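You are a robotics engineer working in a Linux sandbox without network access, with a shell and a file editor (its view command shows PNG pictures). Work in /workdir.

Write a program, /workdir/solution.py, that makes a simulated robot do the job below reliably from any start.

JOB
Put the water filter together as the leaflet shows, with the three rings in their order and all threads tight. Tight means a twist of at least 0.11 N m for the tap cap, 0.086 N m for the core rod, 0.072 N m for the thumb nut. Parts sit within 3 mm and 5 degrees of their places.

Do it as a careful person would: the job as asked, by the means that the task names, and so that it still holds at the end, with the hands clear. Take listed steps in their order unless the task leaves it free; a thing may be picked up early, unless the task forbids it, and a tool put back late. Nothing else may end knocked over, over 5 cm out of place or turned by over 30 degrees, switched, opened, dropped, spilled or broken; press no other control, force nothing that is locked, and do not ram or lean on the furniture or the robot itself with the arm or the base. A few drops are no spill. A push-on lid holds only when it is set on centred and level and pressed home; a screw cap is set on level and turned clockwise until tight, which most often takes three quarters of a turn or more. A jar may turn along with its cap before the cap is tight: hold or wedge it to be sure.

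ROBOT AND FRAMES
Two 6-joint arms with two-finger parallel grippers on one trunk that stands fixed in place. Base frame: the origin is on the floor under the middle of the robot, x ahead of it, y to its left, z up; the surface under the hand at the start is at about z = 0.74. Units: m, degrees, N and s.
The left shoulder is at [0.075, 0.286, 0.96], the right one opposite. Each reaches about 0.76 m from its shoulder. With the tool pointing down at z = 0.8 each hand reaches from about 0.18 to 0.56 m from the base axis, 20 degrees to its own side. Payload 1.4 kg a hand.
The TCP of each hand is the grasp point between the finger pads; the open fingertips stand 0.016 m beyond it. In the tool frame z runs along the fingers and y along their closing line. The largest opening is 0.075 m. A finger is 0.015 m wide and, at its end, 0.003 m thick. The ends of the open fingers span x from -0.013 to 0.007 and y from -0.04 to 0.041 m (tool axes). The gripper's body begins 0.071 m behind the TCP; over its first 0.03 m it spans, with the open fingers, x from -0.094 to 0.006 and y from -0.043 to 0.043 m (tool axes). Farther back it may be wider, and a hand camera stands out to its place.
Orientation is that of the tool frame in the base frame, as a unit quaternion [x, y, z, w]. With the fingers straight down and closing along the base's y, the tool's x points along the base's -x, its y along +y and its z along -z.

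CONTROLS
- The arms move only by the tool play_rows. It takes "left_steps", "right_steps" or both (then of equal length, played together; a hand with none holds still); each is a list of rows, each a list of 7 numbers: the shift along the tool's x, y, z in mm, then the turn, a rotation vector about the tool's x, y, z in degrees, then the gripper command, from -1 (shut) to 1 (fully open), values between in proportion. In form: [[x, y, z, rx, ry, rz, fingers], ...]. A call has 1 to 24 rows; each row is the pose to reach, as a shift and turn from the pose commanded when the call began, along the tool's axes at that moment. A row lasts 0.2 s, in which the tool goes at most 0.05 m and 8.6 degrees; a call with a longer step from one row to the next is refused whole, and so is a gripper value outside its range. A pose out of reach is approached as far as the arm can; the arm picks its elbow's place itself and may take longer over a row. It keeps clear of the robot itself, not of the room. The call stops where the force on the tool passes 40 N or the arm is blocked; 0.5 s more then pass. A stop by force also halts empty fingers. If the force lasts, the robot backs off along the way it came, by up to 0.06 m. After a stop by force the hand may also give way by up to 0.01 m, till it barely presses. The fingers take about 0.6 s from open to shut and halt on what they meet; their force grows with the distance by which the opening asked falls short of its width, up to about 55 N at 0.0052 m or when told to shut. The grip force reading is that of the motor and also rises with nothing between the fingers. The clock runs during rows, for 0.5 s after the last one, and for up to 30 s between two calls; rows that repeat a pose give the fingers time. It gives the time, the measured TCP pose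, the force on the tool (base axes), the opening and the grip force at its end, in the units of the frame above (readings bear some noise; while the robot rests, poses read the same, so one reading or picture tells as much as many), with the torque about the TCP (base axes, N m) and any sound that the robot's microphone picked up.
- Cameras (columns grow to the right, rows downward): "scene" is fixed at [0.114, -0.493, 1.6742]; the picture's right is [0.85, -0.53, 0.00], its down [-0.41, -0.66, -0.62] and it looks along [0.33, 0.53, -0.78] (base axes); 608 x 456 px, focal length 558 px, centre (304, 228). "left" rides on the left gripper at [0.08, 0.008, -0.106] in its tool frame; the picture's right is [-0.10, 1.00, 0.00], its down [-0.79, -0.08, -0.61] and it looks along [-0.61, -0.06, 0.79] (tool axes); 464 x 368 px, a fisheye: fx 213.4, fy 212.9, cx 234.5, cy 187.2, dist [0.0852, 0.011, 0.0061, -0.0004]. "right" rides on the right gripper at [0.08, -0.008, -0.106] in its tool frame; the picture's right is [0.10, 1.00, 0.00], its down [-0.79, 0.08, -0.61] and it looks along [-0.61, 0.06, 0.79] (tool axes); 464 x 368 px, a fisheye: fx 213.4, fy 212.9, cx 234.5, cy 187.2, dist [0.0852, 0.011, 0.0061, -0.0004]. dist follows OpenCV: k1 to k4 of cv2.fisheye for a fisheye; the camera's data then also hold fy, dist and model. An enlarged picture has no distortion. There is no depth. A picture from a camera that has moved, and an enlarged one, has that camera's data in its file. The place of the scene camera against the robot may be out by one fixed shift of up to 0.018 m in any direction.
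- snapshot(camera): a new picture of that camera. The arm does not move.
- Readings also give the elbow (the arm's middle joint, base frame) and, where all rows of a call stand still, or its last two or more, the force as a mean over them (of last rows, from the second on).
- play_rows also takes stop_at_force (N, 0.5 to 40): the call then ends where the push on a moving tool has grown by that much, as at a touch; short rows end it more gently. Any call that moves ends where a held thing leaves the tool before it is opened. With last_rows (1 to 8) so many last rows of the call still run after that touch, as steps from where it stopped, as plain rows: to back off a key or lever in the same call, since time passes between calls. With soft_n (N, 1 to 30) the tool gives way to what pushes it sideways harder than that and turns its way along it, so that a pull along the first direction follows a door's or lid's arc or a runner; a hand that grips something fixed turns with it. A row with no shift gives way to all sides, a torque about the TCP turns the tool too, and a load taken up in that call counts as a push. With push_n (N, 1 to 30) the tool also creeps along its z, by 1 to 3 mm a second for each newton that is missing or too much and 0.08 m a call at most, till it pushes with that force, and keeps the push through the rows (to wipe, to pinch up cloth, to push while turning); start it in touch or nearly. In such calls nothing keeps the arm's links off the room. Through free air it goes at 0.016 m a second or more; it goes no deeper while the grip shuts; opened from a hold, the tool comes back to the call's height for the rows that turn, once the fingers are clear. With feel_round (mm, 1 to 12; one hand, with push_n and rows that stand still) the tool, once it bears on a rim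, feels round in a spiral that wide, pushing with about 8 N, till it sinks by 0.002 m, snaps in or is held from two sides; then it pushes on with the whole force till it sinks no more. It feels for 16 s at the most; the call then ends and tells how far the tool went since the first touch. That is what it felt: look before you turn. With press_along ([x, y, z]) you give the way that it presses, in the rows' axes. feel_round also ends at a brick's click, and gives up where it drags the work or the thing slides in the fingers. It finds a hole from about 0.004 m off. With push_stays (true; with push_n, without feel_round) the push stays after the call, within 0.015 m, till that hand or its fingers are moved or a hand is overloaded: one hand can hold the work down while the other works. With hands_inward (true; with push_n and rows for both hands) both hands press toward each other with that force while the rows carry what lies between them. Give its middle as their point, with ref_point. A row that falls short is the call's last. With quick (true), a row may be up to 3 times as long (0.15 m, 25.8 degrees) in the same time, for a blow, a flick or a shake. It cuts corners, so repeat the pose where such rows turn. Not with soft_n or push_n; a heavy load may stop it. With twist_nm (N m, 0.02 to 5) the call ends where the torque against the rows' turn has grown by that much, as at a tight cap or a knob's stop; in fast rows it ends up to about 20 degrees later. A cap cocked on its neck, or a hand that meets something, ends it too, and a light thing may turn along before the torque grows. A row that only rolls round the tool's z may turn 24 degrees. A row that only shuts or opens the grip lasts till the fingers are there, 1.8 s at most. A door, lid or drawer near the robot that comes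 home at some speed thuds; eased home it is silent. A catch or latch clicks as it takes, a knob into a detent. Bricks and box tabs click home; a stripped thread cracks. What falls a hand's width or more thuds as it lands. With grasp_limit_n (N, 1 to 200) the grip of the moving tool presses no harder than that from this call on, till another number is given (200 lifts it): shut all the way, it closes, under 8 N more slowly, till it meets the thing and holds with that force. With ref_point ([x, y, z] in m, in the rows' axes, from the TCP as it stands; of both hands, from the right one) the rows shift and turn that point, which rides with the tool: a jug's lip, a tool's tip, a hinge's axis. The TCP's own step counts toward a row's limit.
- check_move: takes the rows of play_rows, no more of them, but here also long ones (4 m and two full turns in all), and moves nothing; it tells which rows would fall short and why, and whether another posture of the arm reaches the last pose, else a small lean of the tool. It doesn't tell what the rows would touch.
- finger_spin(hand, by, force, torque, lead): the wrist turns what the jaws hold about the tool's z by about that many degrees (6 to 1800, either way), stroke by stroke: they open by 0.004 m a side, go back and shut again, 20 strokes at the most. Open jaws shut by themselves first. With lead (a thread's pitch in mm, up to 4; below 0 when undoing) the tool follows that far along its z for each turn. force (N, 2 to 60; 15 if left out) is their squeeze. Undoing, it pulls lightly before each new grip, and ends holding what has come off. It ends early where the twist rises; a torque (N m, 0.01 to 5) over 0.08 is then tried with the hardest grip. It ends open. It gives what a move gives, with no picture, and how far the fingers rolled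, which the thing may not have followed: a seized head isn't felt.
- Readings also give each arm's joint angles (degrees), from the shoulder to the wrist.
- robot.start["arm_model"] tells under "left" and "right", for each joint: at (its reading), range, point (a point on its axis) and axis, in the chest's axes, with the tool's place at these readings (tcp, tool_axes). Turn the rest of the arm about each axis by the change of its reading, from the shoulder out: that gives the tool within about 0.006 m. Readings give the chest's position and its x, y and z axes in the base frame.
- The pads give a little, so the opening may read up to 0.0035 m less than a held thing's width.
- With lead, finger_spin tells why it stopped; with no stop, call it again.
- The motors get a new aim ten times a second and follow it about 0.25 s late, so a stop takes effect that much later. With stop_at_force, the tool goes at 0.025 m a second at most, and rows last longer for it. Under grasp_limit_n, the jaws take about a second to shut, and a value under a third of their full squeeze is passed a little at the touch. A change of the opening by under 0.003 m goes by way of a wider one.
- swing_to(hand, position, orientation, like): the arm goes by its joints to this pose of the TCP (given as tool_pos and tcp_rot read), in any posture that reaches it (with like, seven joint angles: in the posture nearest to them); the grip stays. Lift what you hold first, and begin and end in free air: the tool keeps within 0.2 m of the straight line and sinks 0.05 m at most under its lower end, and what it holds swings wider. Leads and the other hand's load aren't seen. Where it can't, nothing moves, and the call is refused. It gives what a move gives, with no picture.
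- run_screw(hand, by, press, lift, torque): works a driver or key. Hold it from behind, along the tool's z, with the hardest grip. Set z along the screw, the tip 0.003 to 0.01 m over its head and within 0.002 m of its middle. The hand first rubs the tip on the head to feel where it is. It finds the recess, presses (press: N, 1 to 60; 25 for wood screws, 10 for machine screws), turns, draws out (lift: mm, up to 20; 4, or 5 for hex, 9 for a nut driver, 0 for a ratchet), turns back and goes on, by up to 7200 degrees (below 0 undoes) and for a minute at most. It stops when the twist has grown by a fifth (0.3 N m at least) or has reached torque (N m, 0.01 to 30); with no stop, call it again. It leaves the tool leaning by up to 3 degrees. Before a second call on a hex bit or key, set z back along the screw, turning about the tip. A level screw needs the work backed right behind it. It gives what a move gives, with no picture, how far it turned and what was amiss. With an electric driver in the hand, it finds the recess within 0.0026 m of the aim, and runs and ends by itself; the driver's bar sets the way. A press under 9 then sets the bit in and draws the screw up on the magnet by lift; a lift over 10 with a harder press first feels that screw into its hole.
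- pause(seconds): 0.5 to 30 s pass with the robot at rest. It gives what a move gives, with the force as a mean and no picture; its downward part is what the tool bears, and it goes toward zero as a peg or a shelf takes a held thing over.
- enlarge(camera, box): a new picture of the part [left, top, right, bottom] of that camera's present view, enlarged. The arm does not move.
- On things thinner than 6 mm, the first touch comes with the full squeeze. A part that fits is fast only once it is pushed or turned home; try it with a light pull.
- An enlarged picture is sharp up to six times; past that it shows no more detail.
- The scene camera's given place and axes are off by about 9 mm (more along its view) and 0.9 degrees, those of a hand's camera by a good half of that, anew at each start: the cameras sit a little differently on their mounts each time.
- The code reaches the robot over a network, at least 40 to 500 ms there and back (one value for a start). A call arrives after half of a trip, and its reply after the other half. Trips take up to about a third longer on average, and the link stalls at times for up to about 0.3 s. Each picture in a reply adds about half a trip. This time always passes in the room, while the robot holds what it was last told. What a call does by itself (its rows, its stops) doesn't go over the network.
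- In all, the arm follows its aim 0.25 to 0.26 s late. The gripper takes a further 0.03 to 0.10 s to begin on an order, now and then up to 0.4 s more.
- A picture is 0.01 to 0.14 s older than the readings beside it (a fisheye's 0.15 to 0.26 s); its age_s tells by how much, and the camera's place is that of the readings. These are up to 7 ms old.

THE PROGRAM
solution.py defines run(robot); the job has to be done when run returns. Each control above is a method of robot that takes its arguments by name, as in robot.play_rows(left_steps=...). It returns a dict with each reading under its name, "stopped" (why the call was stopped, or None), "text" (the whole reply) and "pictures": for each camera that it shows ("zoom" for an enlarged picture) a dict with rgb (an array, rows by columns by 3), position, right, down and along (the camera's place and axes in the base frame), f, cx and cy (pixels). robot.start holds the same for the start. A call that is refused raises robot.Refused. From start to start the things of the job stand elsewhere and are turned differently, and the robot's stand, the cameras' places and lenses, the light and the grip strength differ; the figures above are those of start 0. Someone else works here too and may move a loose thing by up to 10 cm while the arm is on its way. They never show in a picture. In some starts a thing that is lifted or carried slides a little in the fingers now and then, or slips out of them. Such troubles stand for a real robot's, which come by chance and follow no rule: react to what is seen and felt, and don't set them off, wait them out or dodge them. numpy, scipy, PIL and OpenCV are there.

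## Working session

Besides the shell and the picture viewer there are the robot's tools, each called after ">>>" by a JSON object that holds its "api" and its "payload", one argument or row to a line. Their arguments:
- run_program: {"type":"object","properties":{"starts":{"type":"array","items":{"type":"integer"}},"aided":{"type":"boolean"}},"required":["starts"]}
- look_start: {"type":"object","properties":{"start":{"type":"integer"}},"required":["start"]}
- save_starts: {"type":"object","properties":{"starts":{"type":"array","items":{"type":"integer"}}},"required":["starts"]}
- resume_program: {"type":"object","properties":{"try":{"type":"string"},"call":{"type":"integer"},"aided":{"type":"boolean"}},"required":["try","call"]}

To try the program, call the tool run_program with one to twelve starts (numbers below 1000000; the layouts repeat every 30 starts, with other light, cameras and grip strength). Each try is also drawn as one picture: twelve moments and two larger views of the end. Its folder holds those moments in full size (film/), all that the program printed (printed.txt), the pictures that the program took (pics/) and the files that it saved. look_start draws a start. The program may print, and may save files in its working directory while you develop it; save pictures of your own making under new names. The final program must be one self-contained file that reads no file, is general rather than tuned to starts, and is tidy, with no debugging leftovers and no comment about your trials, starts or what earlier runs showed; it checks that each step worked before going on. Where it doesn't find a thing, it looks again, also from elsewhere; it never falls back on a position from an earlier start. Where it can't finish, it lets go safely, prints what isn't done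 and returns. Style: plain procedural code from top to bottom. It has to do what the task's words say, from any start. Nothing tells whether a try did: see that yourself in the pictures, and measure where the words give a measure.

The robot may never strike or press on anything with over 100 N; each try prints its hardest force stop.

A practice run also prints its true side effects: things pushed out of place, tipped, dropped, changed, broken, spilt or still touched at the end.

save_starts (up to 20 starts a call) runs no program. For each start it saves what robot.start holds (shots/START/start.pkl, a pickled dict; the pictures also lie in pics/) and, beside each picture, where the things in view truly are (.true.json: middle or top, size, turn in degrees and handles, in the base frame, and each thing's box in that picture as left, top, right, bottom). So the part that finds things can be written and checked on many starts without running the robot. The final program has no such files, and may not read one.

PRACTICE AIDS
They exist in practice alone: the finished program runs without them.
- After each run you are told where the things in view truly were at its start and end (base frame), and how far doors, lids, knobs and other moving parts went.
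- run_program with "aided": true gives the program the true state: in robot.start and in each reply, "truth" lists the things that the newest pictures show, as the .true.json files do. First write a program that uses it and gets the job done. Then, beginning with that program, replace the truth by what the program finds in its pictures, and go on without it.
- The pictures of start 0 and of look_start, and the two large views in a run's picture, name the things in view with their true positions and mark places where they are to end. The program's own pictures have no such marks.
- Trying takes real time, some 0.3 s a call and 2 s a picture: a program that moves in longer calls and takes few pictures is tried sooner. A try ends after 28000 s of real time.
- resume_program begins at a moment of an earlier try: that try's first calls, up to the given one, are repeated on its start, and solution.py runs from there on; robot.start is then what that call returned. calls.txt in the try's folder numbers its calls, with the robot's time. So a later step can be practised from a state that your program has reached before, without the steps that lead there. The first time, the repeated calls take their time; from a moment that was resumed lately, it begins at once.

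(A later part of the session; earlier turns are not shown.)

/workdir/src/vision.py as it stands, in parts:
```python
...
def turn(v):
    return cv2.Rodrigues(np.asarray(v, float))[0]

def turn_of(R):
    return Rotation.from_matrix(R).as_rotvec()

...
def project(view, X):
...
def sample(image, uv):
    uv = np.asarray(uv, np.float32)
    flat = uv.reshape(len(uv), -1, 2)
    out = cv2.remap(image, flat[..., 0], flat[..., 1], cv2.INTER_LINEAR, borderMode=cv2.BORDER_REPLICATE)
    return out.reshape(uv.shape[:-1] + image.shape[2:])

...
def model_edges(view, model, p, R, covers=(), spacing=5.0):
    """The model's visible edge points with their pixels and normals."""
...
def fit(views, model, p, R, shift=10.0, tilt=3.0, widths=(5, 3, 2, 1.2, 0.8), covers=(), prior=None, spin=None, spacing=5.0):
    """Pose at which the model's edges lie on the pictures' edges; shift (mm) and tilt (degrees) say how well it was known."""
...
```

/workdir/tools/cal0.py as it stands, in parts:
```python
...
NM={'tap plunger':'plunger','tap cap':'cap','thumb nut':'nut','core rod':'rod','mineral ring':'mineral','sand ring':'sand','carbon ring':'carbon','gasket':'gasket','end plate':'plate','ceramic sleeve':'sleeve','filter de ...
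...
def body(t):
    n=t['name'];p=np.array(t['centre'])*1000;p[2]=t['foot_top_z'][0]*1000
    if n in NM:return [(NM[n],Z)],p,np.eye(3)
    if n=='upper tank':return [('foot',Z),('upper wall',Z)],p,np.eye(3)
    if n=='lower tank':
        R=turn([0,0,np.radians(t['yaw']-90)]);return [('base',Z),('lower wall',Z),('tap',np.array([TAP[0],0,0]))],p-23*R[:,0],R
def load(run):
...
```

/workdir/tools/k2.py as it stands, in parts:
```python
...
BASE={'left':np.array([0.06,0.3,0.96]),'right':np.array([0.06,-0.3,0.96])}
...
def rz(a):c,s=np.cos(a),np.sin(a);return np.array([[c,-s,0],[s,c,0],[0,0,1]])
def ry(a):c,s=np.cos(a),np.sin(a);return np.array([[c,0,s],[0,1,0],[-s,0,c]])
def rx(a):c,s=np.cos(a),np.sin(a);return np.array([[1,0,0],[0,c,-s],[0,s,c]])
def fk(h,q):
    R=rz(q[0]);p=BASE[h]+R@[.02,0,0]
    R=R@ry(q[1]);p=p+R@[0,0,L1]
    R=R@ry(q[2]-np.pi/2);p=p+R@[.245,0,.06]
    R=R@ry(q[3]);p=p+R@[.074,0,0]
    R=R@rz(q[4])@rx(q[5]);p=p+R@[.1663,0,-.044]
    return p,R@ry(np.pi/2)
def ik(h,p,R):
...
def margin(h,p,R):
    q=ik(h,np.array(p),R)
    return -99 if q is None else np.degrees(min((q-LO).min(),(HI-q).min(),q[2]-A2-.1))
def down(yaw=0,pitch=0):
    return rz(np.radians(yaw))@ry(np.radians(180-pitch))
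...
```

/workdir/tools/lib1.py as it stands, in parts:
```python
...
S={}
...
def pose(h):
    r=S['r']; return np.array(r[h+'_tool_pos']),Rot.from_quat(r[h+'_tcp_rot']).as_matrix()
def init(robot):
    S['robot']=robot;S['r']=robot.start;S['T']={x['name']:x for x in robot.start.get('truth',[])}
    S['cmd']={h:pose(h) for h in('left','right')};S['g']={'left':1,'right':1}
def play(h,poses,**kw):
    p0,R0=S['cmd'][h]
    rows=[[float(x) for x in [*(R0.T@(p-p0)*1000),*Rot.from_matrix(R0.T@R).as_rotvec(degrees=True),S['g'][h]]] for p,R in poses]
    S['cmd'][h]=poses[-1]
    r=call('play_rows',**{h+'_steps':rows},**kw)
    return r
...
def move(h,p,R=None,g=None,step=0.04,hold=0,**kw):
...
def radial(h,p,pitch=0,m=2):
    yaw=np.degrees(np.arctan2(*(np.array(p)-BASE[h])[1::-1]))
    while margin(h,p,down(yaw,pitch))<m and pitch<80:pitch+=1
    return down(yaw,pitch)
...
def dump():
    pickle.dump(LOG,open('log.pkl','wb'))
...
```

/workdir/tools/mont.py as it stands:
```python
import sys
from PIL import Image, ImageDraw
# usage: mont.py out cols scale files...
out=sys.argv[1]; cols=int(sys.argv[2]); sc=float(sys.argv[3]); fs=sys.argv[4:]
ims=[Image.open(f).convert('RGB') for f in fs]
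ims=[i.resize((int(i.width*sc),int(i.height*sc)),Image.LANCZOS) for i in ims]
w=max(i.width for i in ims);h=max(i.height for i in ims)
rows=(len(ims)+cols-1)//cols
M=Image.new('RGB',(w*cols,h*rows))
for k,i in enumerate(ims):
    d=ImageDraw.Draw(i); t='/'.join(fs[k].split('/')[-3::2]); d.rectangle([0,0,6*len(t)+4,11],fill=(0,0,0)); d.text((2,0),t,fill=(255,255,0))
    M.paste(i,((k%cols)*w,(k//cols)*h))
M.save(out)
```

```bash
cd /workdir && cat > tools/cal4.py <<'EOF'
from cal0 import *
res={}
for s in map(int,sys.argv[1:]):
    V,T=load(f'runs/006_start{s}')
    L=pickle.load(open(f'runs/006_start{s}/log.pkl','rb'))
    T={}
    for l in L:
        if l[5]=='side':break
        for x in l[2].get('truth',[]):T[x['name']]=x
    W=[]
    for n,t in T.items():
        if n in NM or 'tank' in n:
            m,p,R=body(t);W+=[(a,p+R@b) for a,b in m]
    prev={}
    for i,v in enumerate(V):
        if v['tag']!='pose':continue
        h=v['cam'];p=v['p']
        Wm=[(a,b-p) for a,b in W]
        mk=np.zeros(v['rgb'].shape[:2],np.uint8)
        cv2.fillPoly(mk,[np.array([[190,140],[190,255],[275,255],[275,140],[305,140],[395,260],[330,368],[120,368],[65,255],[155,140]])],1);v['mask']=mk
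        best=None
        D0=v['R']@prev[h]@v['R'].T if h in prev else np.eye(3)
        # rotation search on edge field
        soft=cv2.GaussianBlur(v['rgb'].astype(np.float32),(0,0),.8);gx,gy=(cv2.Sobel(soft,cv2.CV_32F,a,1-a)/8 for a in(1,0))
        xx,yy,xy=(gx*gx).sum(2),(gy*gy).sum(2),(gx*gy).sum(2);gain=(mk==0)/(xx+yy+100)
        F=cv2.GaussianBlur(np.dstack([(xx-yy)*gain,2*xy*gain]).astype(np.float32),(0,0),1.8)
        X,uv,n,_=model_edges(v,Wm,p,D0,spacing=4);part=np.c_[n[:,0]**2-n[:,1]**2,2*n[:,0]*n[:,1]]
        g=np.arange(-8,8.1,.8) if h not in prev else np.arange(-5.6,5.7,.8)
        Rs=Rotation.from_rotvec(np.stack(np.meshgrid(g,g,g),-1).reshape(-1,3),degrees=True).as_matrix()@D0
        sc=np.concatenate([(sample(F,project(v,p+X@Rk.transpose(0,2,1)))*part).sum((1,2)) for Rk in np.array_split(Rs,20)])
        for k in np.argsort(-sc)[[0,3,10]]:
            r2=fit([v],Wm,p,Rs[k],shift=15,tilt=10,widths=(3,2,1.5,1.2,.8,.6),spacing=4)
            if best is None or r2['score']>best['score']:best=r2
        D=best['R'];prev[h]=v['R'].T@D@v['R']
        cp=p+D.T@(v['p']-best['p']);cR=D.T@v['R']
        res.setdefault((s,h),[]).append(dict(p=v['p'],R=v['R'],tp=cp,tR=cR,read=v['read'],score=best['score']))
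    for h in('left','right'):print(s,h,np.array([o['score'] for o in res[s,h]]))
pickle.dump(res,open(f'tmp/cams{sys.argv[1]}.pkl','wb'))
EOF
export OMP_NUM_THREADS=1 OPENBLAS_NUM_THREADS=1; time (python tools/cal4.py 2 3 6 & python tools/cal4.py 12 14 19; wait)
cat > tools/cal5.py <<'EOF'
from cal0 import *
import k2
from scipy.optimize import least_squares
res={**pickle.load(open('tmp/cams2.pkl','rb')),**pickle.load(open('tmp/cams12.pkl','rb'))}
MM=pickle.load(open('tmp/mounts.pkl','rb'))
for k,((run,h),O) in enumerate(res.items()):
    top=np.median([o['score'] for o in O]);O=[o for o in O if o['score']>.75*top]
    Ms=[];Ps=[]
    for o in O:
        tcp=np.array(o['read'][h+'_tool_pos'])*1000;Rt=Rotation.from_quat(o['read'][h+'_tcp_rot']).as_matrix()
        Ms.append(Rt.T@o['R']);Ps.append(Rt.T@(o['p']-tcp))
    M=Rotation.from_matrix(Ms).mean().as_matrix();P=np.median(Ps,0)
    Q=[k2.ik(h,(o['p']-o['R']@M.T@P)/1000,o['R']@M.T) for o in O]
    sig=np.r_[[15]*3,[1.]*3,[2.]*6,[6]*3,[.5]*3]
    def f(x):
        out=[]
        for o,q in zip(O,Q):
            p,R=k2.fk(h,q+np.radians(x[6:12]));B=turn(np.radians(x[3:6]));b=k2.BASE[h]
            p=(B@(p-b)+b)*1000+x[:3];R=B@R
            cp=p+R@(P+x[12:15]);cR=R@turn(np.radians(x[15:18]))@M
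            far=np.array([0,-150,200.])
            out.append(np.r_[R.T@(cp+cR@far-o['tp']-o['tR']@far),R.T@np.degrees(turn_of(cR@o['tR'].T))*4])
        return np.r_[np.concatenate(out),x/sig*.6]
    r=least_squares(f,np.zeros(18),loss='soft_l1');e=r.fun[:-18].reshape(-1,6)/[1,1,1,4,4,4]
    print(run,h,len(O),r.x[:12],'\n  rms',e.std(0),'mount',r.x[12:],'fing',MM[k])
EOF
python tools/cal5.py
```

```text
12 left [0.53 0.58 0.54 0.6  0.64 0.54 0.57 0.54 0.6 ]
12 right [0.57 0.66 0.54 0.54 0.58 0.58 0.51 0.72 0.5 ]
14 left [0.45 0.48 0.49 0.48 0.52 0.47 0.51 0.51 0.54]
14 right [0.6  0.67 0.57 0.55 0.58 0.6  0.54 0.75 0.53]
19 left [0.54 0.58 0.5  0.6  0.61 0.55 0.57 0.52 0.64]
19 right [0.52 0.63 0.53 0.53 0.55 0.57 0.49 0.67 0.48]
2 left [0.5  0.53 0.52 0.55 0.59 0.52 0.54 0.45 0.6 ]
2 right [0.56 0.67 0.53 0.5  0.54 0.56 0.54 0.68 0.52]
3 left [0.54 0.6  0.56 0.61 0.63 0.56 0.6  0.58 0.64]
3 right [0.52 0.55 0.51 0.47 0.5  0.51 0.48 0.72 0.47]
6 left [0.48 0.56 0.56 0.52 0.57 0.53 0.57 0.58 0.58]
6 right [0.61 0.65 0.55 0.5  0.55 0.57 0.53 0.65 0.54]
2 left 9 [-5.26 -0.67 -0.89 -0.26 -0.88 -0.12 -0.46  0.86 -0.14 -0.92  1.81  0.63] 
  rms [0.73 0.58 0.96 0.19 0.17 0.16] mount [ 6.09  2.16 -7.39 -0.32 -0.03  0.01] fing [ 6.37  1.61 -5.71 -0.86  0.04  0.21]
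2 right 9 [-8.56  5.19 -2.93  0.35 -1.47  0.    0.01  1.06  0.59 -2.37 -1.43 -4.42] 
  rms [0.49 0.46 0.94 0.14 0.14 0.16] mount [ 4.61 -4.73 -9.61  0.04  0.07 -0.1 ] fing [ 5.58 -2.36 -5.42  0.75  0.03  0.94]
3 left 9 [-4.33  3.71 -3.65 -0.09 -0.78  0.04  0.15  0.34 -0.04 -0.96 -0.66 -4.05] 
  rms [0.5  0.74 0.75 0.11 0.13 0.17] mount [-11.98   0.19   9.89  -0.34   0.49  -0.17] fing [-12.28  -0.74  13.11  -0.97  -0.02  -0.04]
3 right 9 [ 8.81  4.85 -1.57  0.13 -0.06  0.06  0.23 -0.23  0.63  1.26 -1.15 -4.42] 
  rms [0.62 0.88 1.03 0.17 0.32 0.15] mount [-1.14 -1.02 -3.79  0.16  0.12 -0.14] fing [-1.52  1.71 -0.08  0.53 -0.06  0.77]
6 left 9 [13.96 -1.09 -6.16 -0.23 -1.12 -0.04 -0.17  0.57  0.31  2.99  0.82  1.39] 
  rms [0.67 0.74 0.67 0.12 0.1  0.16] mount [  6.13  -2.8  -12.06  -0.75   0.06   0.13] fing [ 5.49 -5.43 -8.51 -1.01 -0.15 -0.83]
6 right 9 [-8.03  2.88 -1.94  0.39 -1.37  0.04  0.17  1.46 -0.3  -1.79 -1.22 -1.52] 
  rms [0.54 0.68 0.61 0.21 0.26 0.15] mount [-6.62  4.01  2.12 -0.02  0.33 -0.14] fing [-6.5   4.66  5.95  0.25 -0.13 -0.38]
12 left 9 [-2.15  2.7  -3.1  -0.1  -1.33  0.09  0.38  0.74  0.33 -0.8  -1.32 -0.43] 
  rms [0.53 0.71 0.6  0.11 0.16 0.15] mount [ 1.59 -9.   -1.91 -0.21  0.38  0.08] fing [ 0.48 -7.01  0.55 -0.18  0.22  0.69]
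12 right 9 [-9.42  3.31 -4.01  0.15 -0.77 -0.03 -0.11  0.42 -0.16 -2.    0.1  -2.58] 
  rms [0.48 0.66 0.9  0.18 0.23 0.12] mount [-3.26  0.18 -2.74 -0.04  0.46 -0.13] fing [-3.14  1.74  1.07  0.26  0.26  0.49]
14 left 9 [ 9.25 -3.17 -3.83 -0.45 -1.14 -0.16 -0.63  0.69  0.89  1.33  2.3   4.48] 
  rms [0.51 0.5  0.71 0.12 0.14 0.21] mount [ 2.81  1.85 -4.79 -0.19  0.68  0.15] fing [ 2.97 -0.2  -2.04 -0.71  0.85 -0.61]
14 right 9 [10.19 -1.05 -6.02  0.15 -0.7   0.07  0.3   0.39  0.05  2.29 -1.11  2.19] 
  rms [0.4  0.59 0.57 0.15 0.22 0.11] mount [ 5.83  2.04 -5.32 -0.12 -0.08  0.08] fing [ 4.43  2.65 -2.6   0.26  0.28 -0.18]
19 left 9 [ 1.01  3.71 -2.01 -0.17 -1.34  0.05  0.2   1.19  0.31 -0.1  -1.09 -2.17] 
  rms [0.61 0.73 0.72 0.15 0.09 0.18] mount [ 2.72  1.77 -6.11 -0.82  0.05 -0.14] fing [ 2.23  0.7  -3.22 -1.25 -0.22 -0.08]
19 right 9 [-6.72  2.64 -1.64  0.06 -1.19  0.06  0.24  0.55  0.5  -2.09 -0.49 -4.92] 
  rms [0.65 0.76 0.62 0.15 0.28 0.13] mount [ 8.    1.14 -8.06 -0.11  0.15 -0.2 ] fing [ 6.59  3.33 -5.58  0.31  0.14  0.31]
real	0m35.269s
user	1m7.590s
sys	0m1.079s
```

```bash
cd /workdir && cat > tools/cal6.py <<'EOF'
from cal0 import *
import k2
res={**pickle.load(open('tmp/cams2.pkl','rb')),**pickle.load(open('tmp/cams12.pkl','rb'))}
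def frames(q):
    out=[];R=k2.rz(q[0]);out.append((np.zeros(3),R[:,2]));p=R@[.02,0,0];out.append((p,R[:,1]))
    R=R@k2.ry(q[1]);p=p+R@[0,0,.264];out.append((p,R[:,1]))
    R=R@k2.ry(q[2]-np.pi/2);p=p+R@[.245,0,.06];out.append((p,R[:,1]))
    R=R@k2.ry(q[3]);p=p+R@[.074,0,0];out.append((p,R[:,2]))
    R=R@k2.rz(q[4]);out.append((p,R[:,0]));R=R@k2.rx(q[5])
    return out,p+R@[.06,0,-.012]
def tau(q):
    F,c=frames(q);ms=[(1.4,(F[1][0]+F[2][0])/2,1),(1.,(F[2][0]+F[3][0])/2,2),(.45,F[4][0],3),(.9,c,5)]
    return np.array([sum(np.cross(x-F[i][0],[0,0,-9.8*m])@F[i][1] for m,x,k in ms if k>=i) for i in range(6)])
blocks=[]
for k,((run,h),O) in enumerate(res.items()):
    Ms=[];Ps=[]
    for o in O:
        tcp=np.array(o['read'][h+'_tool_pos'])*1000;Rt=Rotation.from_quat(o['read'][h+'_tcp_rot']).as_matrix()
        Ms.append(Rt.T@o['R']);Ps.append(Rt.T@(o['p']-tcp))
    M=Rotation.from_matrix(Ms).mean().as_matrix();P=np.median(Ps,0)
    Q=[k2.ik(h,(o['p']-o['R']@M.T@P)/1000,o['R']@M.T) for o in O]
    def f(x):
        out=[]
        for o,q in zip(O,Q):
            p,R=k2.fk(h,q+np.radians(x[6:12]));B=turn(np.radians(x[3:6]));b=k2.BASE[h]
            p=(B@(p-b)+b)*1000+x[:3];R=B@R
            cp=p+R@(P+x[12:15]);cR=R@turn(np.radians(x[15:18]))@M
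            far=np.array([0,-50,300.])
            out.append(np.r_[R.T@(cp+cR@far-o['tp']-o['tR']@far),R.T@np.degrees(turn_of(cR@o['tR'].T))*4])
        return np.concatenate(out)
    x=np.zeros(18);sig=np.r_[[15]*3,[1.]*3,[2.]*6,[6]*3,[.5]*3]
    for it in range(3):
        r=f(x);J=np.array([(f(x+1e-3*e)-r)/1e-3 for e in np.eye(18)]).T;r0=r-J@x
        x=-np.linalg.solve(J.T@J+np.diag((.6/sig)**2),J.T@r0)
    s=1 if h=='right' else -1
    q0=k2.ik(h,np.array([.27,-s*.42,1.]),k2.down(-s*25,10))
    blocks.append(dict(J=J,r=r0,Q=np.array(Q),tau=np.array([tau(q) for q in Q]),dir=np.sign(np.diff([q0]+Q,axis=0))))
def test(name,feats,sig=np.r_[[15]*3,[1.]*3,[2.]*6,[6]*3,[.5]*3],own=(),show=False):
    A=[];R=[];keep=[]
    for b in blocks:
        col=lambda fs:np.array([b['J'][:,6+j]*np.repeat(fn(b)[:,j],6) for j,fn in fs]).reshape(len(fs),54).T
        G=col(feats);J=np.c_[b['J'],col([o[:2] for o in own])];sg=np.r_[sig,[o[2] for o in own]]
        C=J@np.diag(sg**2)@J.T+.4**2*np.eye(54);Wh=np.linalg.inv(np.linalg.cholesky(C))
        A.append(Wh@G);R.append(Wh@b['r']);keep.append((G,C,J,sg,np.linalg.slogdet(C)[1]))
    A=np.vstack(A);R=np.concatenate(R);g=-np.linalg.lstsq(A,R,rcond=None)[0] if feats else np.zeros(0)
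    e=np.concatenate([.16*np.linalg.solve(k[1],b['r']+k[0]@g) for k,b in zip(keep,blocks)]).reshape(-1,6)
    print(name,g,'+-',np.sqrt(np.diag(np.linalg.inv(A.T@A))) if feats else '','nll',round(((R+A@g)**2).sum()+sum(k[4] for k in keep)),'rms',e.std(0)/[1,1,1,4,4,4])
    if show:
        X=np.array([-k[3]**2*(k[2].T@np.linalg.solve(k[1],b['r']+k[0]@g)) for k,b in zip(keep,blocks)]);print('  mean',X.mean(0),'\n  std',X.std(0))
T=lambda b:b['tau'];D=lambda b:b['dir'];S=lambda b:np.tanh(b['tau']/.05);Qq=lambda b:b['Q']
test('none',[],show=True)
sag=[(j,T) for j in range(1,6)]
test('sag',sag,show=True)
test('dir',[(j,D) for j in range(6)])
test('sag+dir',sag+[(j,D) for j in range(6)],show=True)
test('sag+dir+sign',sag+[(j,D) for j in range(6)]+[(j,S) for j in(3,4,5)],show=True)
test('sag+dir+gain',sag+[(j,D) for j in range(6)],own=[(j,Qq,.3) for j in range(6)])
test('sag+dir+ownsag',sag+[(j,D) for j in range(6)],own=[(j,T,.1) for j in range(1,6)])
test('nobasetilt',sag+[(j,D) for j in range(6)]+[(j,S) for j in(3,4,5)],sig=np.r_[[15]*3,[.01]*3,[2.]*6,[6]*3,[.5]*3],show=True)
test('nobase',sag+[(j,D) for j in range(6)]+[(j,S) for j in(3,4,5)],sig=np.r_[[.1]*3,[.01]*3,[2.]*6,[6]*3,[.5]*3],show=True)
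EOF
python tools/cal6.py
```

```text
none [] +-  nll 2297 rms [0.61 0.91 0.69 0.16 0.19 0.16]
  mean [ 0.42  2.03 -3.27 -0.05 -1.    0.    0.    0.6   0.25 -0.21 -0.24 -1.31  1.42 -0.34 -4.23 -0.22  0.22 -0.08] 
  std [7.99 2.65 1.77 0.19 0.39 0.08 0.31 0.46 0.43 1.71 1.22 2.8  5.74 3.42 5.68 0.28 0.23 0.18]
sag [ 0.07  0.16  0.15  0.15 48.12] +- [ 0.01  0.04  0.05  0.13 19.11] nll 1802 rms [0.46 0.77 0.55 0.13 0.17 0.17]
  mean [ 0.6   2.04 -1.06 -0.05 -1.01  0.    0.   -0.15 -0.19 -0.39 -0.24 -1.31  1.6  -0.35 -1.86 -0.22  0.26 -0.08] 
  std [7.99 2.8  1.76 0.27 0.39 0.08 0.32 0.46 0.42 1.71 1.25 2.82 5.74 3.43 5.73 0.3  0.23 0.16]
dir [-0.16 -0.05 -0.04 -0.05 -0.08 -0.07] +- [0.   0.01 0.01 0.01 0.01 0.01] nll 1241 rms [0.36 0.38 0.6  0.12 0.19 0.08]
sag+dir [ 0.06 -0.08  0.33  0.88 81.86 -0.15 -0.05 -0.03 -0.03 -0.07 -0.03] +- [ 0.01  0.05  0.05  0.13 33.18  0.01  0.01  0.01  0.01  0.01  0.02] nll 1004 rms [0.31 0.36 0.48 0.11 0.16 0.08]
  mean [-1.15  2.03 -0.61 -0.05 -1.03  0.    0.    0.4   0.62 -0.49 -0.24 -1.29  1.55 -0.38 -2.39 -0.22  0.14 -0.1 ] 
  std [8.06 2.5  1.77 0.16 0.39 0.07 0.3  0.46 0.43 1.71 1.19 2.85 5.75 3.47 5.72 0.28 0.23 0.16]
sag+dir+sign [       0.06       -0.09        0.26       -1.32 -1358349.18       -0.14       -0.03        0.01       -0.02       -0.09        0.          0.16        0.24    67928.44] +- [     0.01      0.05      0.06      0.53 466369.5       0.01      0.02      0.02      0.01      0.01      0.02      0.06      0.06  23320.87] nll 973 rms [0.3  0.35 0.47 0.1  0.16 0.08]
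  mean [-1.2   2.04 -0.95 -0.05 -0.95 -0.   -0.    0.3   0.53 -0.5  -0.24 -1.29  1.61 -0.37 -2.28 -0.22  0.15 -0.1 ] 
  std [8.07 2.47 1.78 0.14 0.38 0.07 0.3  0.46 0.43 1.71 1.21 2.82 5.75 3.46 5.72 0.25 0.23 0.17]
sag+dir+gain [ 0.07 -0.04  0.35  0.85 67.95 -0.15 -0.05 -0.04 -0.03 -0.07 -0.03] +- [ 0.01  0.05  0.07  0.21 39.74  0.01  0.01  0.01  0.01  0.01  0.02] nll 1096 rms [0.31 0.35 0.45 0.1  0.16 0.07]
sag+dir+ownsag [ 0.06 -0.08  0.33  0.88 83.79 -0.15 -0.05 -0.03 -0.03 -0.07 -0.03] +- [ 0.03  0.06  0.06  0.13 33.21  0.01  0.01  0.01  0.01  0.01  0.02] nll 1041 rms [0.32 0.35 0.46 0.1  0.16 0.08]
nobasetilt [       0.01        0.4        -0.01       -4.75 -2949217.17       -0.11        0.03        0.04        0.03       -0.2         0.2         0.3         0.64   147487.5 ] +- [     0.01      0.04      0.06      0.49 461982.85      0.01      0.02      0.02      0.01      0.01      0.02      0.06      0.05  23101.48] nll 1986 rms [0.39 0.65 0.66 0.22 0.2  0.15]
  mean [-0.45  1.86 -0.05 -0.   -0.01 -0.   -0.   -0.39 -1.71 -0.44 -0.23 -1.33  1.71 -0.3  -1.05 -0.22  0.1  -0.07] 
  std [7.95 2.74 1.84 0.01 0.   0.   0.51 0.17 0.43 1.7  1.45 2.78 5.76 3.48 5.72 0.24 0.23 0.17]
nobase [       0.02        0.33        0.02       -5.51 -2883789.77       -0.11        0.03        0.03        0.01       -0.22        0.2         0.2         0.71   144215.73] +- [     0.01      0.04      0.04      0.46 461472.69      0.01      0.01      0.01      0.01      0.01      0.02      0.05      0.05  23075.97] nll 5923 rms [1.46 1.88 0.83 0.27 0.21 0.17]
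  mean [-0.01  0.15  0.01  0.   -0.01  0.    0.31 -0.37 -1.29 -0.45 -0.19 -1.11  1.58  0.04 -1.53 -0.06  0.09 -0.  ] 
  std [0.33 0.19 0.06 0.01 0.   0.   0.8  1.28 1.4  1.9  1.42 2.68 5.7  3.33 5.85 0.34 0.22 0.24]
```

```bash
cd /workdir
ls runs/005_start11/pics | tail -12; ls runs/006_start2/film; python tools/mont.py tmp/m.png 3 1 $(ls runs/005_start11/pics/*.png | tail -3) shots/1/pics/000_scene.png shots/4/pics/000_scene.png shots/7/pics/000_scene.png shots/10/pics/000_scene.png shots/15/pics/000_scene.png shots/19/pics/000_scene.png
```

```text
019_zoom.json
019_zoom.png
020_right.json
020_right.png
025_zoom.json
025_zoom.png
026_zoom.json
026_zoom.png
027_zoom.json
027_zoom.png
028_left.json
028_left.png
00_0s.png
01_15s.png
02_22s.png
03_36s.png
04_44s.png
05_56s.png
06_63s.png
07_77s.png
08_85s.png
09_99s.png
10_105s.png
11_113s.png
```

View /workdir/tmp/m.png

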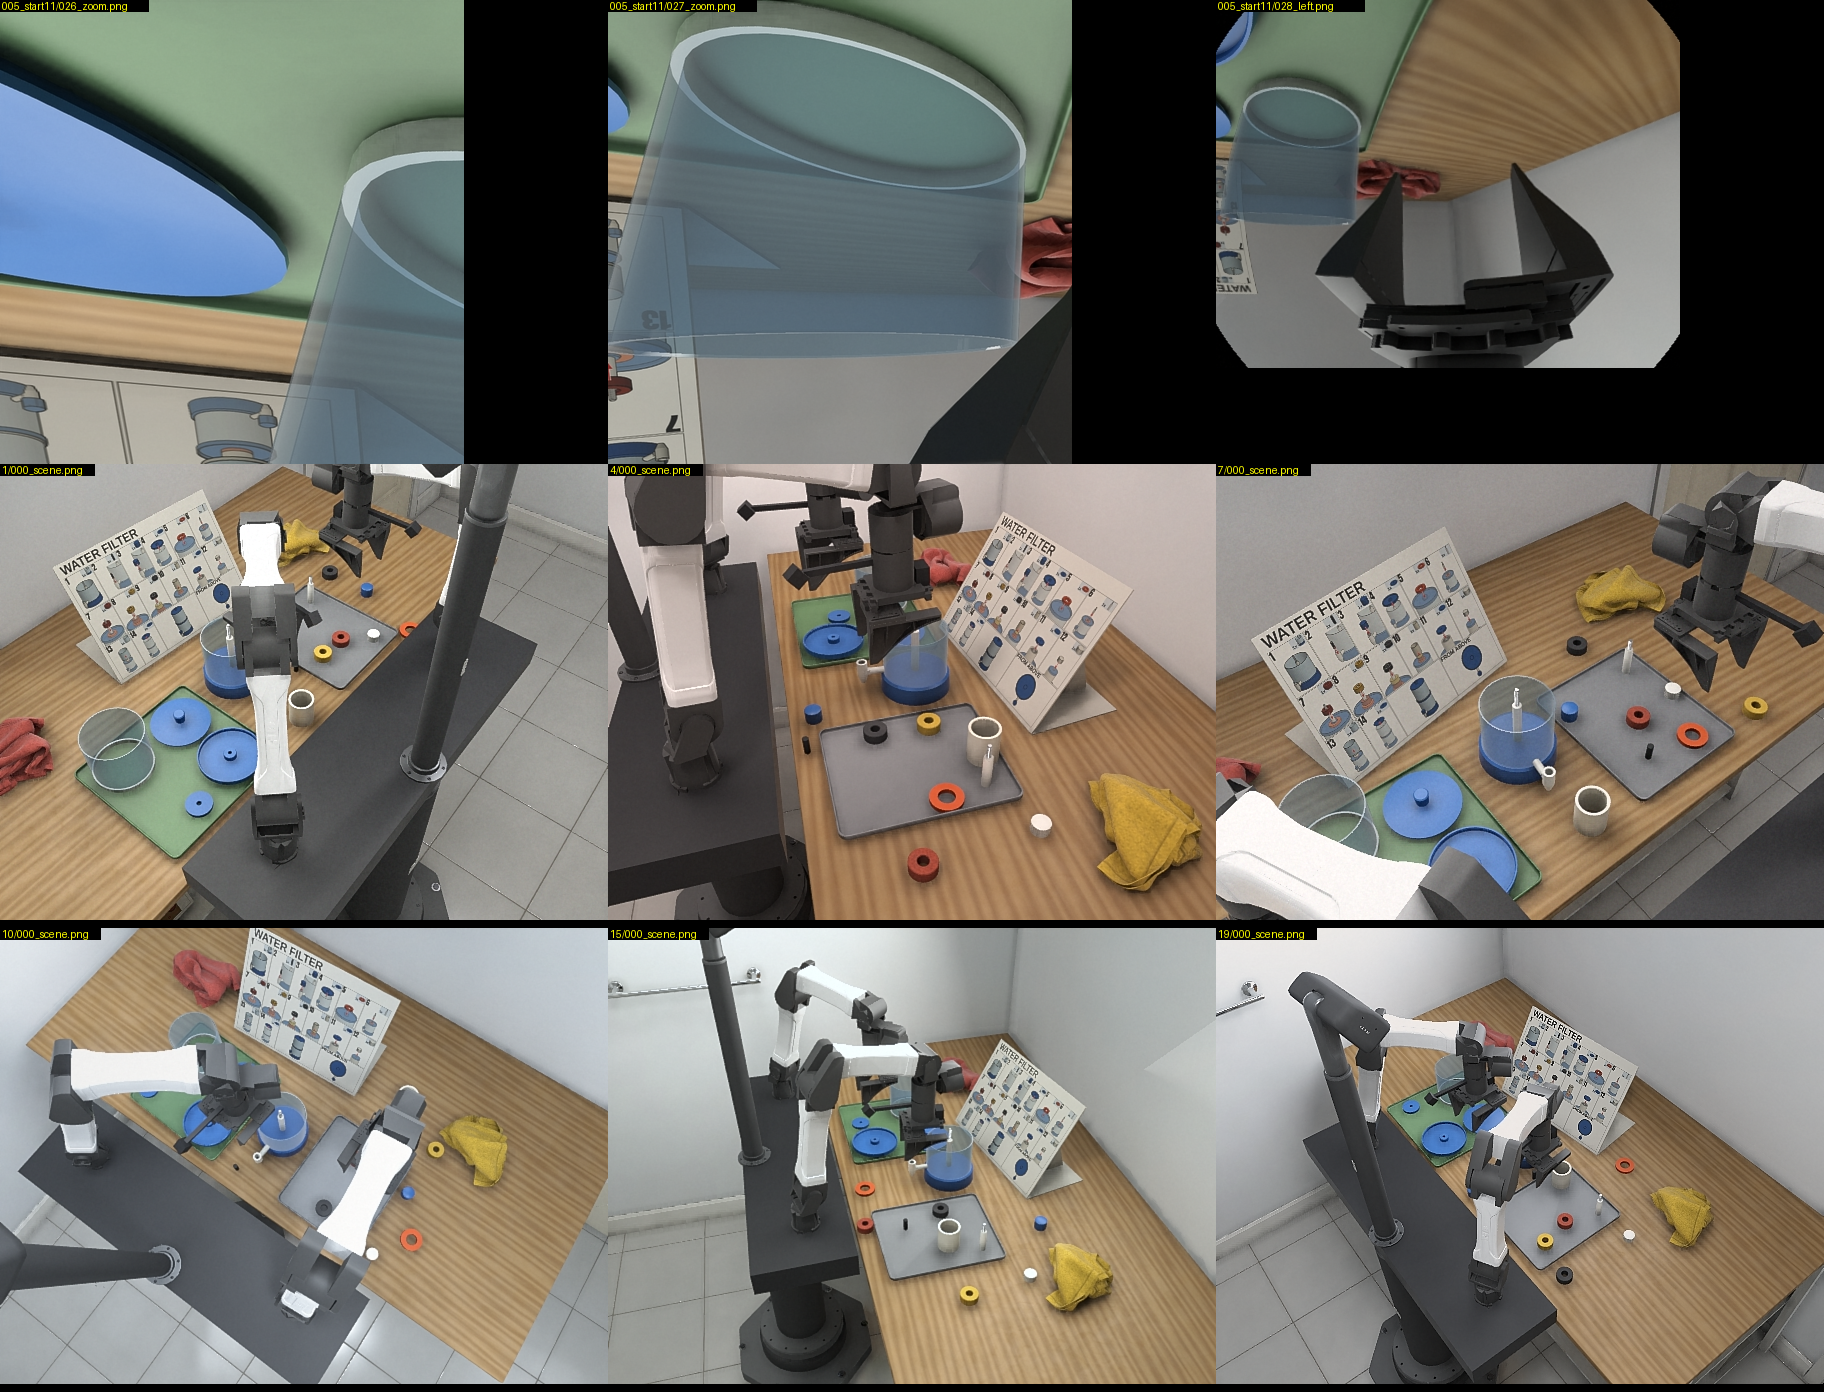

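```bash
cd /workdir && cat tools/k2.py tools/lib1.py > solution.py && cat >> solution.py <<'EOF'
def run(robot):
  init(robot);t0=time.time();sys.stdout=open('out.txt','w');h='right';rng=np.random.default_rng(0)
  def Q():return np.degrees(ik(h,*pose(h)))
  def go(qs):play(h,[fk(h,np.radians(q)) for q in qs]);return Q()
  def chk(p,R):
      p0,R0=S['cmd'][h];row=[float(x) for x in [*(R0.T@(np.array(p)-p0)*1000),*Rot.from_matrix(R0.T@R).as_rotvec(degrees=True),1]]
      return robot.check_move(right_steps=[row])
  try:
    move('left',[0.27,0.42,1.0],down(25,10))
    for p,pit in(([.36,0,.99],22),([.60,-.35,.88],30),([.29,-.35,.87],10)):
        move(h,p,radial(h,p,pit));q0=np.degrees(ik(h,*S['cmd'][h]));c=q0.copy();lags=[]
        for tgt,n in((1.5,6),(-1.5,10),(1.5,10),(-1.5,4),(1.5,4),(-1.5,20)):
            q=go(np.linspace(c,q0+tgt,n+1)[1:]);c=q0+tgt;lags.append(c-q);print('ramp',tgt,n,c-q,S['r'][h+'_wrist_force'])
        db=(lags[2]-lags[1])/2;bias=(lags[2]+lags[1])/2;print('db',db,'bias',bias)
        if pit==22:
            qa=Q()
            for k in range(14):
                c=c+.2;q=go([c]);print('step',k,q-qa)
        for mm in(1,2,2,4,8,20,20):
            q=Q();pp,RR=pose(h);d=rng.normal(size=3);d*=mm/1000/np.linalg.norm(d)
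            t=np.degrees(ik(h,pp+d,RR));ff=bias+db*np.clip((t-q)/.05,-1,1)
            path=np.linspace(q,t,5)+ff;c=path[-1];q=go(path);print('ff',mm,d*1000,'err',(pose(h)[0]-pp-d)*1000,q-t)
        for amp,n in((1.2,8),(1.6,8),(2.2,8),(1.6,14),(2.2,14),(3,14)):
          for rep in range(2):
            q=Q();pp,RR=pose(h);d=rng.normal(size=3);d*=3/1000/np.linalg.norm(d)
            t=np.degrees(ik(h,pp+d,RR))
            q=go([t+bias+db*[1,1,-1,1,1,1]*(-1)**k*a for k,a in enumerate([*np.linspace(amp,.6,n),0])]);print('dith',amp,n,'err',(pose(h)[0]-pp-d)*1000,q-t)
    move(h,[.33,-.2,.9],down(0,0))
    for x,z,yaw,pit in[(.28,.78,0,0),(.26,.78,0,0),(.24,.78,0,0),(.22,.78,0,0),(.2,.78,0,0),(.24,.76,90,0),(.22,.76,90,0),(.2,.76,90,0),(.18,.76,90,0),(.22,.82,0,0),(.22,.85,0,0)]:
        r=chk([x,-.15,z],down(yaw,pit));print(x,z,yaw,round(margin(h,[x,-.15,z],down(yaw,pit))),list(r),r['text'][:330])
  finally:
    dump();print(time.time()-t0,t0);sys.stdout.flush()
EOF
```

```text
(no output)
```

>>> {"api": "run_program", "payload": {
  "starts": [0,7],
  "aided": true
}}

```text
start 0: the program ran to its end; ended at 210 s after 105 calls; force stops 0; side effects: none; picture: runs/007_start0/film.png
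truly, at the start (base frame, m): lower tank middle [0.445, 0.021, 0.823], turned -97.0 degrees; tap plunger middle [0.31, -0.071, 0.758], turned -123.0 degrees; filter deck middle [0.31, 0.217, 0.755], turned -90.0 degrees; gasket middle [0.353, -0.129, 0.748], turned 158.0 degrees; mineral ring middle [0.267, -0.161, 0.754], turned 4.0 degrees; sand ring middle [0.404, -0.273, 0.754], turned -117.0 degrees; carbon ring middle [0.661, -0.212, 0.75], turned 33.0 degrees; ceramic sleeve middle [0.475, -0.13, 0.776], turned -90.0 degrees; end plate middle [0.329, 0.396, 0.748], turned -132.0 degrees; upper tank middle [0.46, 0.373, 0.803], turned -90.0 degrees; filter lid middle [0.46, 0.217, 0.762], turned -90.0 degrees; tap cap middle [0.322, -0.415, 0.753], turned -78.0 degrees; core rod middle [0.485, -0.283, 0.787], turned 90.0 degrees; thumb nut middle [0.213, 0.011, 0.75], turned -47.0 degrees; green tray middle [0.385, 0.295, 0.746], turned -90.0 degrees; grey tray middle [0.385, -0.205, 0.746], turned -90.0 degrees
truly, at the end (base frame, m): lower tank middle [0.445, 0.021, 0.823], turned -97.0 degrees; tap plunger middle [0.31, -0.071, 0.758], turned -123.0 degrees; filter deck middle [0.31, 0.217, 0.755], turned -90.0 degrees; gasket middle [0.353, -0.129, 0.748], turned 158.0 degrees; mineral ring middle [0.267, -0.161, 0.754], turned 4.0 degrees; sand ring middle [0.404, -0.273, 0.754], turned -117.0 degrees; carbon ring middle [0.661, -0.212, 0.75], turned 33.0 degrees; ceramic sleeve middle [0.475, -0.13, 0.776], turned -90.0 degrees; end plate middle [0.329, 0.396, 0.748], turned -132.0 degrees; upper tank middle [0.46, 0.373, 0.803], turned -90.0 degrees; filter lid middle [0.46, 0.217, 0.762], turned -90.0 degrees; tap cap middle [0.322, -0.415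, 0.753], turned -78.0 degrees; core rod middle [0.485, -0.283, 0.787], turned 90.0 degrees; thumb nut middle [0.213, 0.011, 0.75], turned -47.0 degrees; grey tray middle [0.385, -0.205, 0.746], turned -90.0 degrees; green tray middle [0.385, 0.295, 0.746], turned -90.0 degrees

start 7: the program ran to its end; ended at 215 s after 105 calls; force stops 0; side effects: none; picture: runs/007_start7/film.png
truly, at the start (base frame, m): lower tank middle [0.533, -0.028, 0.823], turned -98.0 degrees; tap plunger middle [0.399, -0.208, 0.762], turned -76.0 degrees; filter deck middle [0.41, 0.167, 0.755], turned -90.0 degrees; gasket middle [0.383, -0.307, 0.748], turned -111.0 degrees; mineral ring middle [0.473, -0.255, 0.754], turned -90.0 degrees; sand ring middle [0.355, -0.453, 0.75], turned 76.0 degrees; carbon ring middle [0.7, -0.299, 0.75], turned 80.0 degrees; ceramic sleeve middle [0.366, -0.038, 0.772], turned 120.0 degrees; end plate middle [0.426, 0.315, 0.748], turned -157.0 degrees; upper tank middle [0.572, 0.318, 0.803], turned -177.0 degrees; filter lid middle [0.56, 0.167, 0.762], turned -90.0 degrees; tap cap middle [0.562, -0.16, 0.757], turned -6.0 degrees; core rod middle [0.585, -0.333, 0.787], turned 90.0 degrees; thumb nut middle [0.482, -0.359, 0.754], turned -153.0 degrees; grey tray middle [0.485, -0.255, 0.746], turned -90.0 degrees; green tray middle [0.485, 0.245, 0.746], turned -90.0 degrees
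truly, at the end (base frame, m): lower tank middle [0.533, -0.028, 0.823], turned -98.0 degrees; tap plunger middle [0.399, -0.208, 0.762], turned -76.0 degrees; filter deck middle [0.41, 0.167, 0.755], turned -90.0 degrees; gasket middle [0.383, -0.307, 0.748], turned -111.0 degrees; mineral ring middle [0.473, -0.255, 0.754], turned -90.0 degrees; sand ring middle [0.355, -0.453, 0.75], turned 76.0 degrees; carbon ring middle [0.7, -0.299, 0.75], turned 80.0 degrees; ceramic sleeve middle [0.366, -0.038, 0.772], turned 120.0 degrees; end plate middle [0.426, 0.315, 0.748], turned -157.0 degrees; upper tank middle [0.572, 0.318, 0.803], turned -177.0 degrees; filter lid middle [0.56, 0.167, 0.762], turned -90.0 degrees; tap cap middle [0.562, -0.16, 0.757], turned -6.0 degrees; core rod middle [0.585, -0.333, 0.787], turned 90.0 degrees; thumb nut middle [0.482, -0.359, 0.754], turned -153.0 degrees; grey tray middle [0.485, -0.255, 0.746], turned -90.0 degrees; green tray middle [0.485, 0.245, 0.746], turned -90.0 degrees
```

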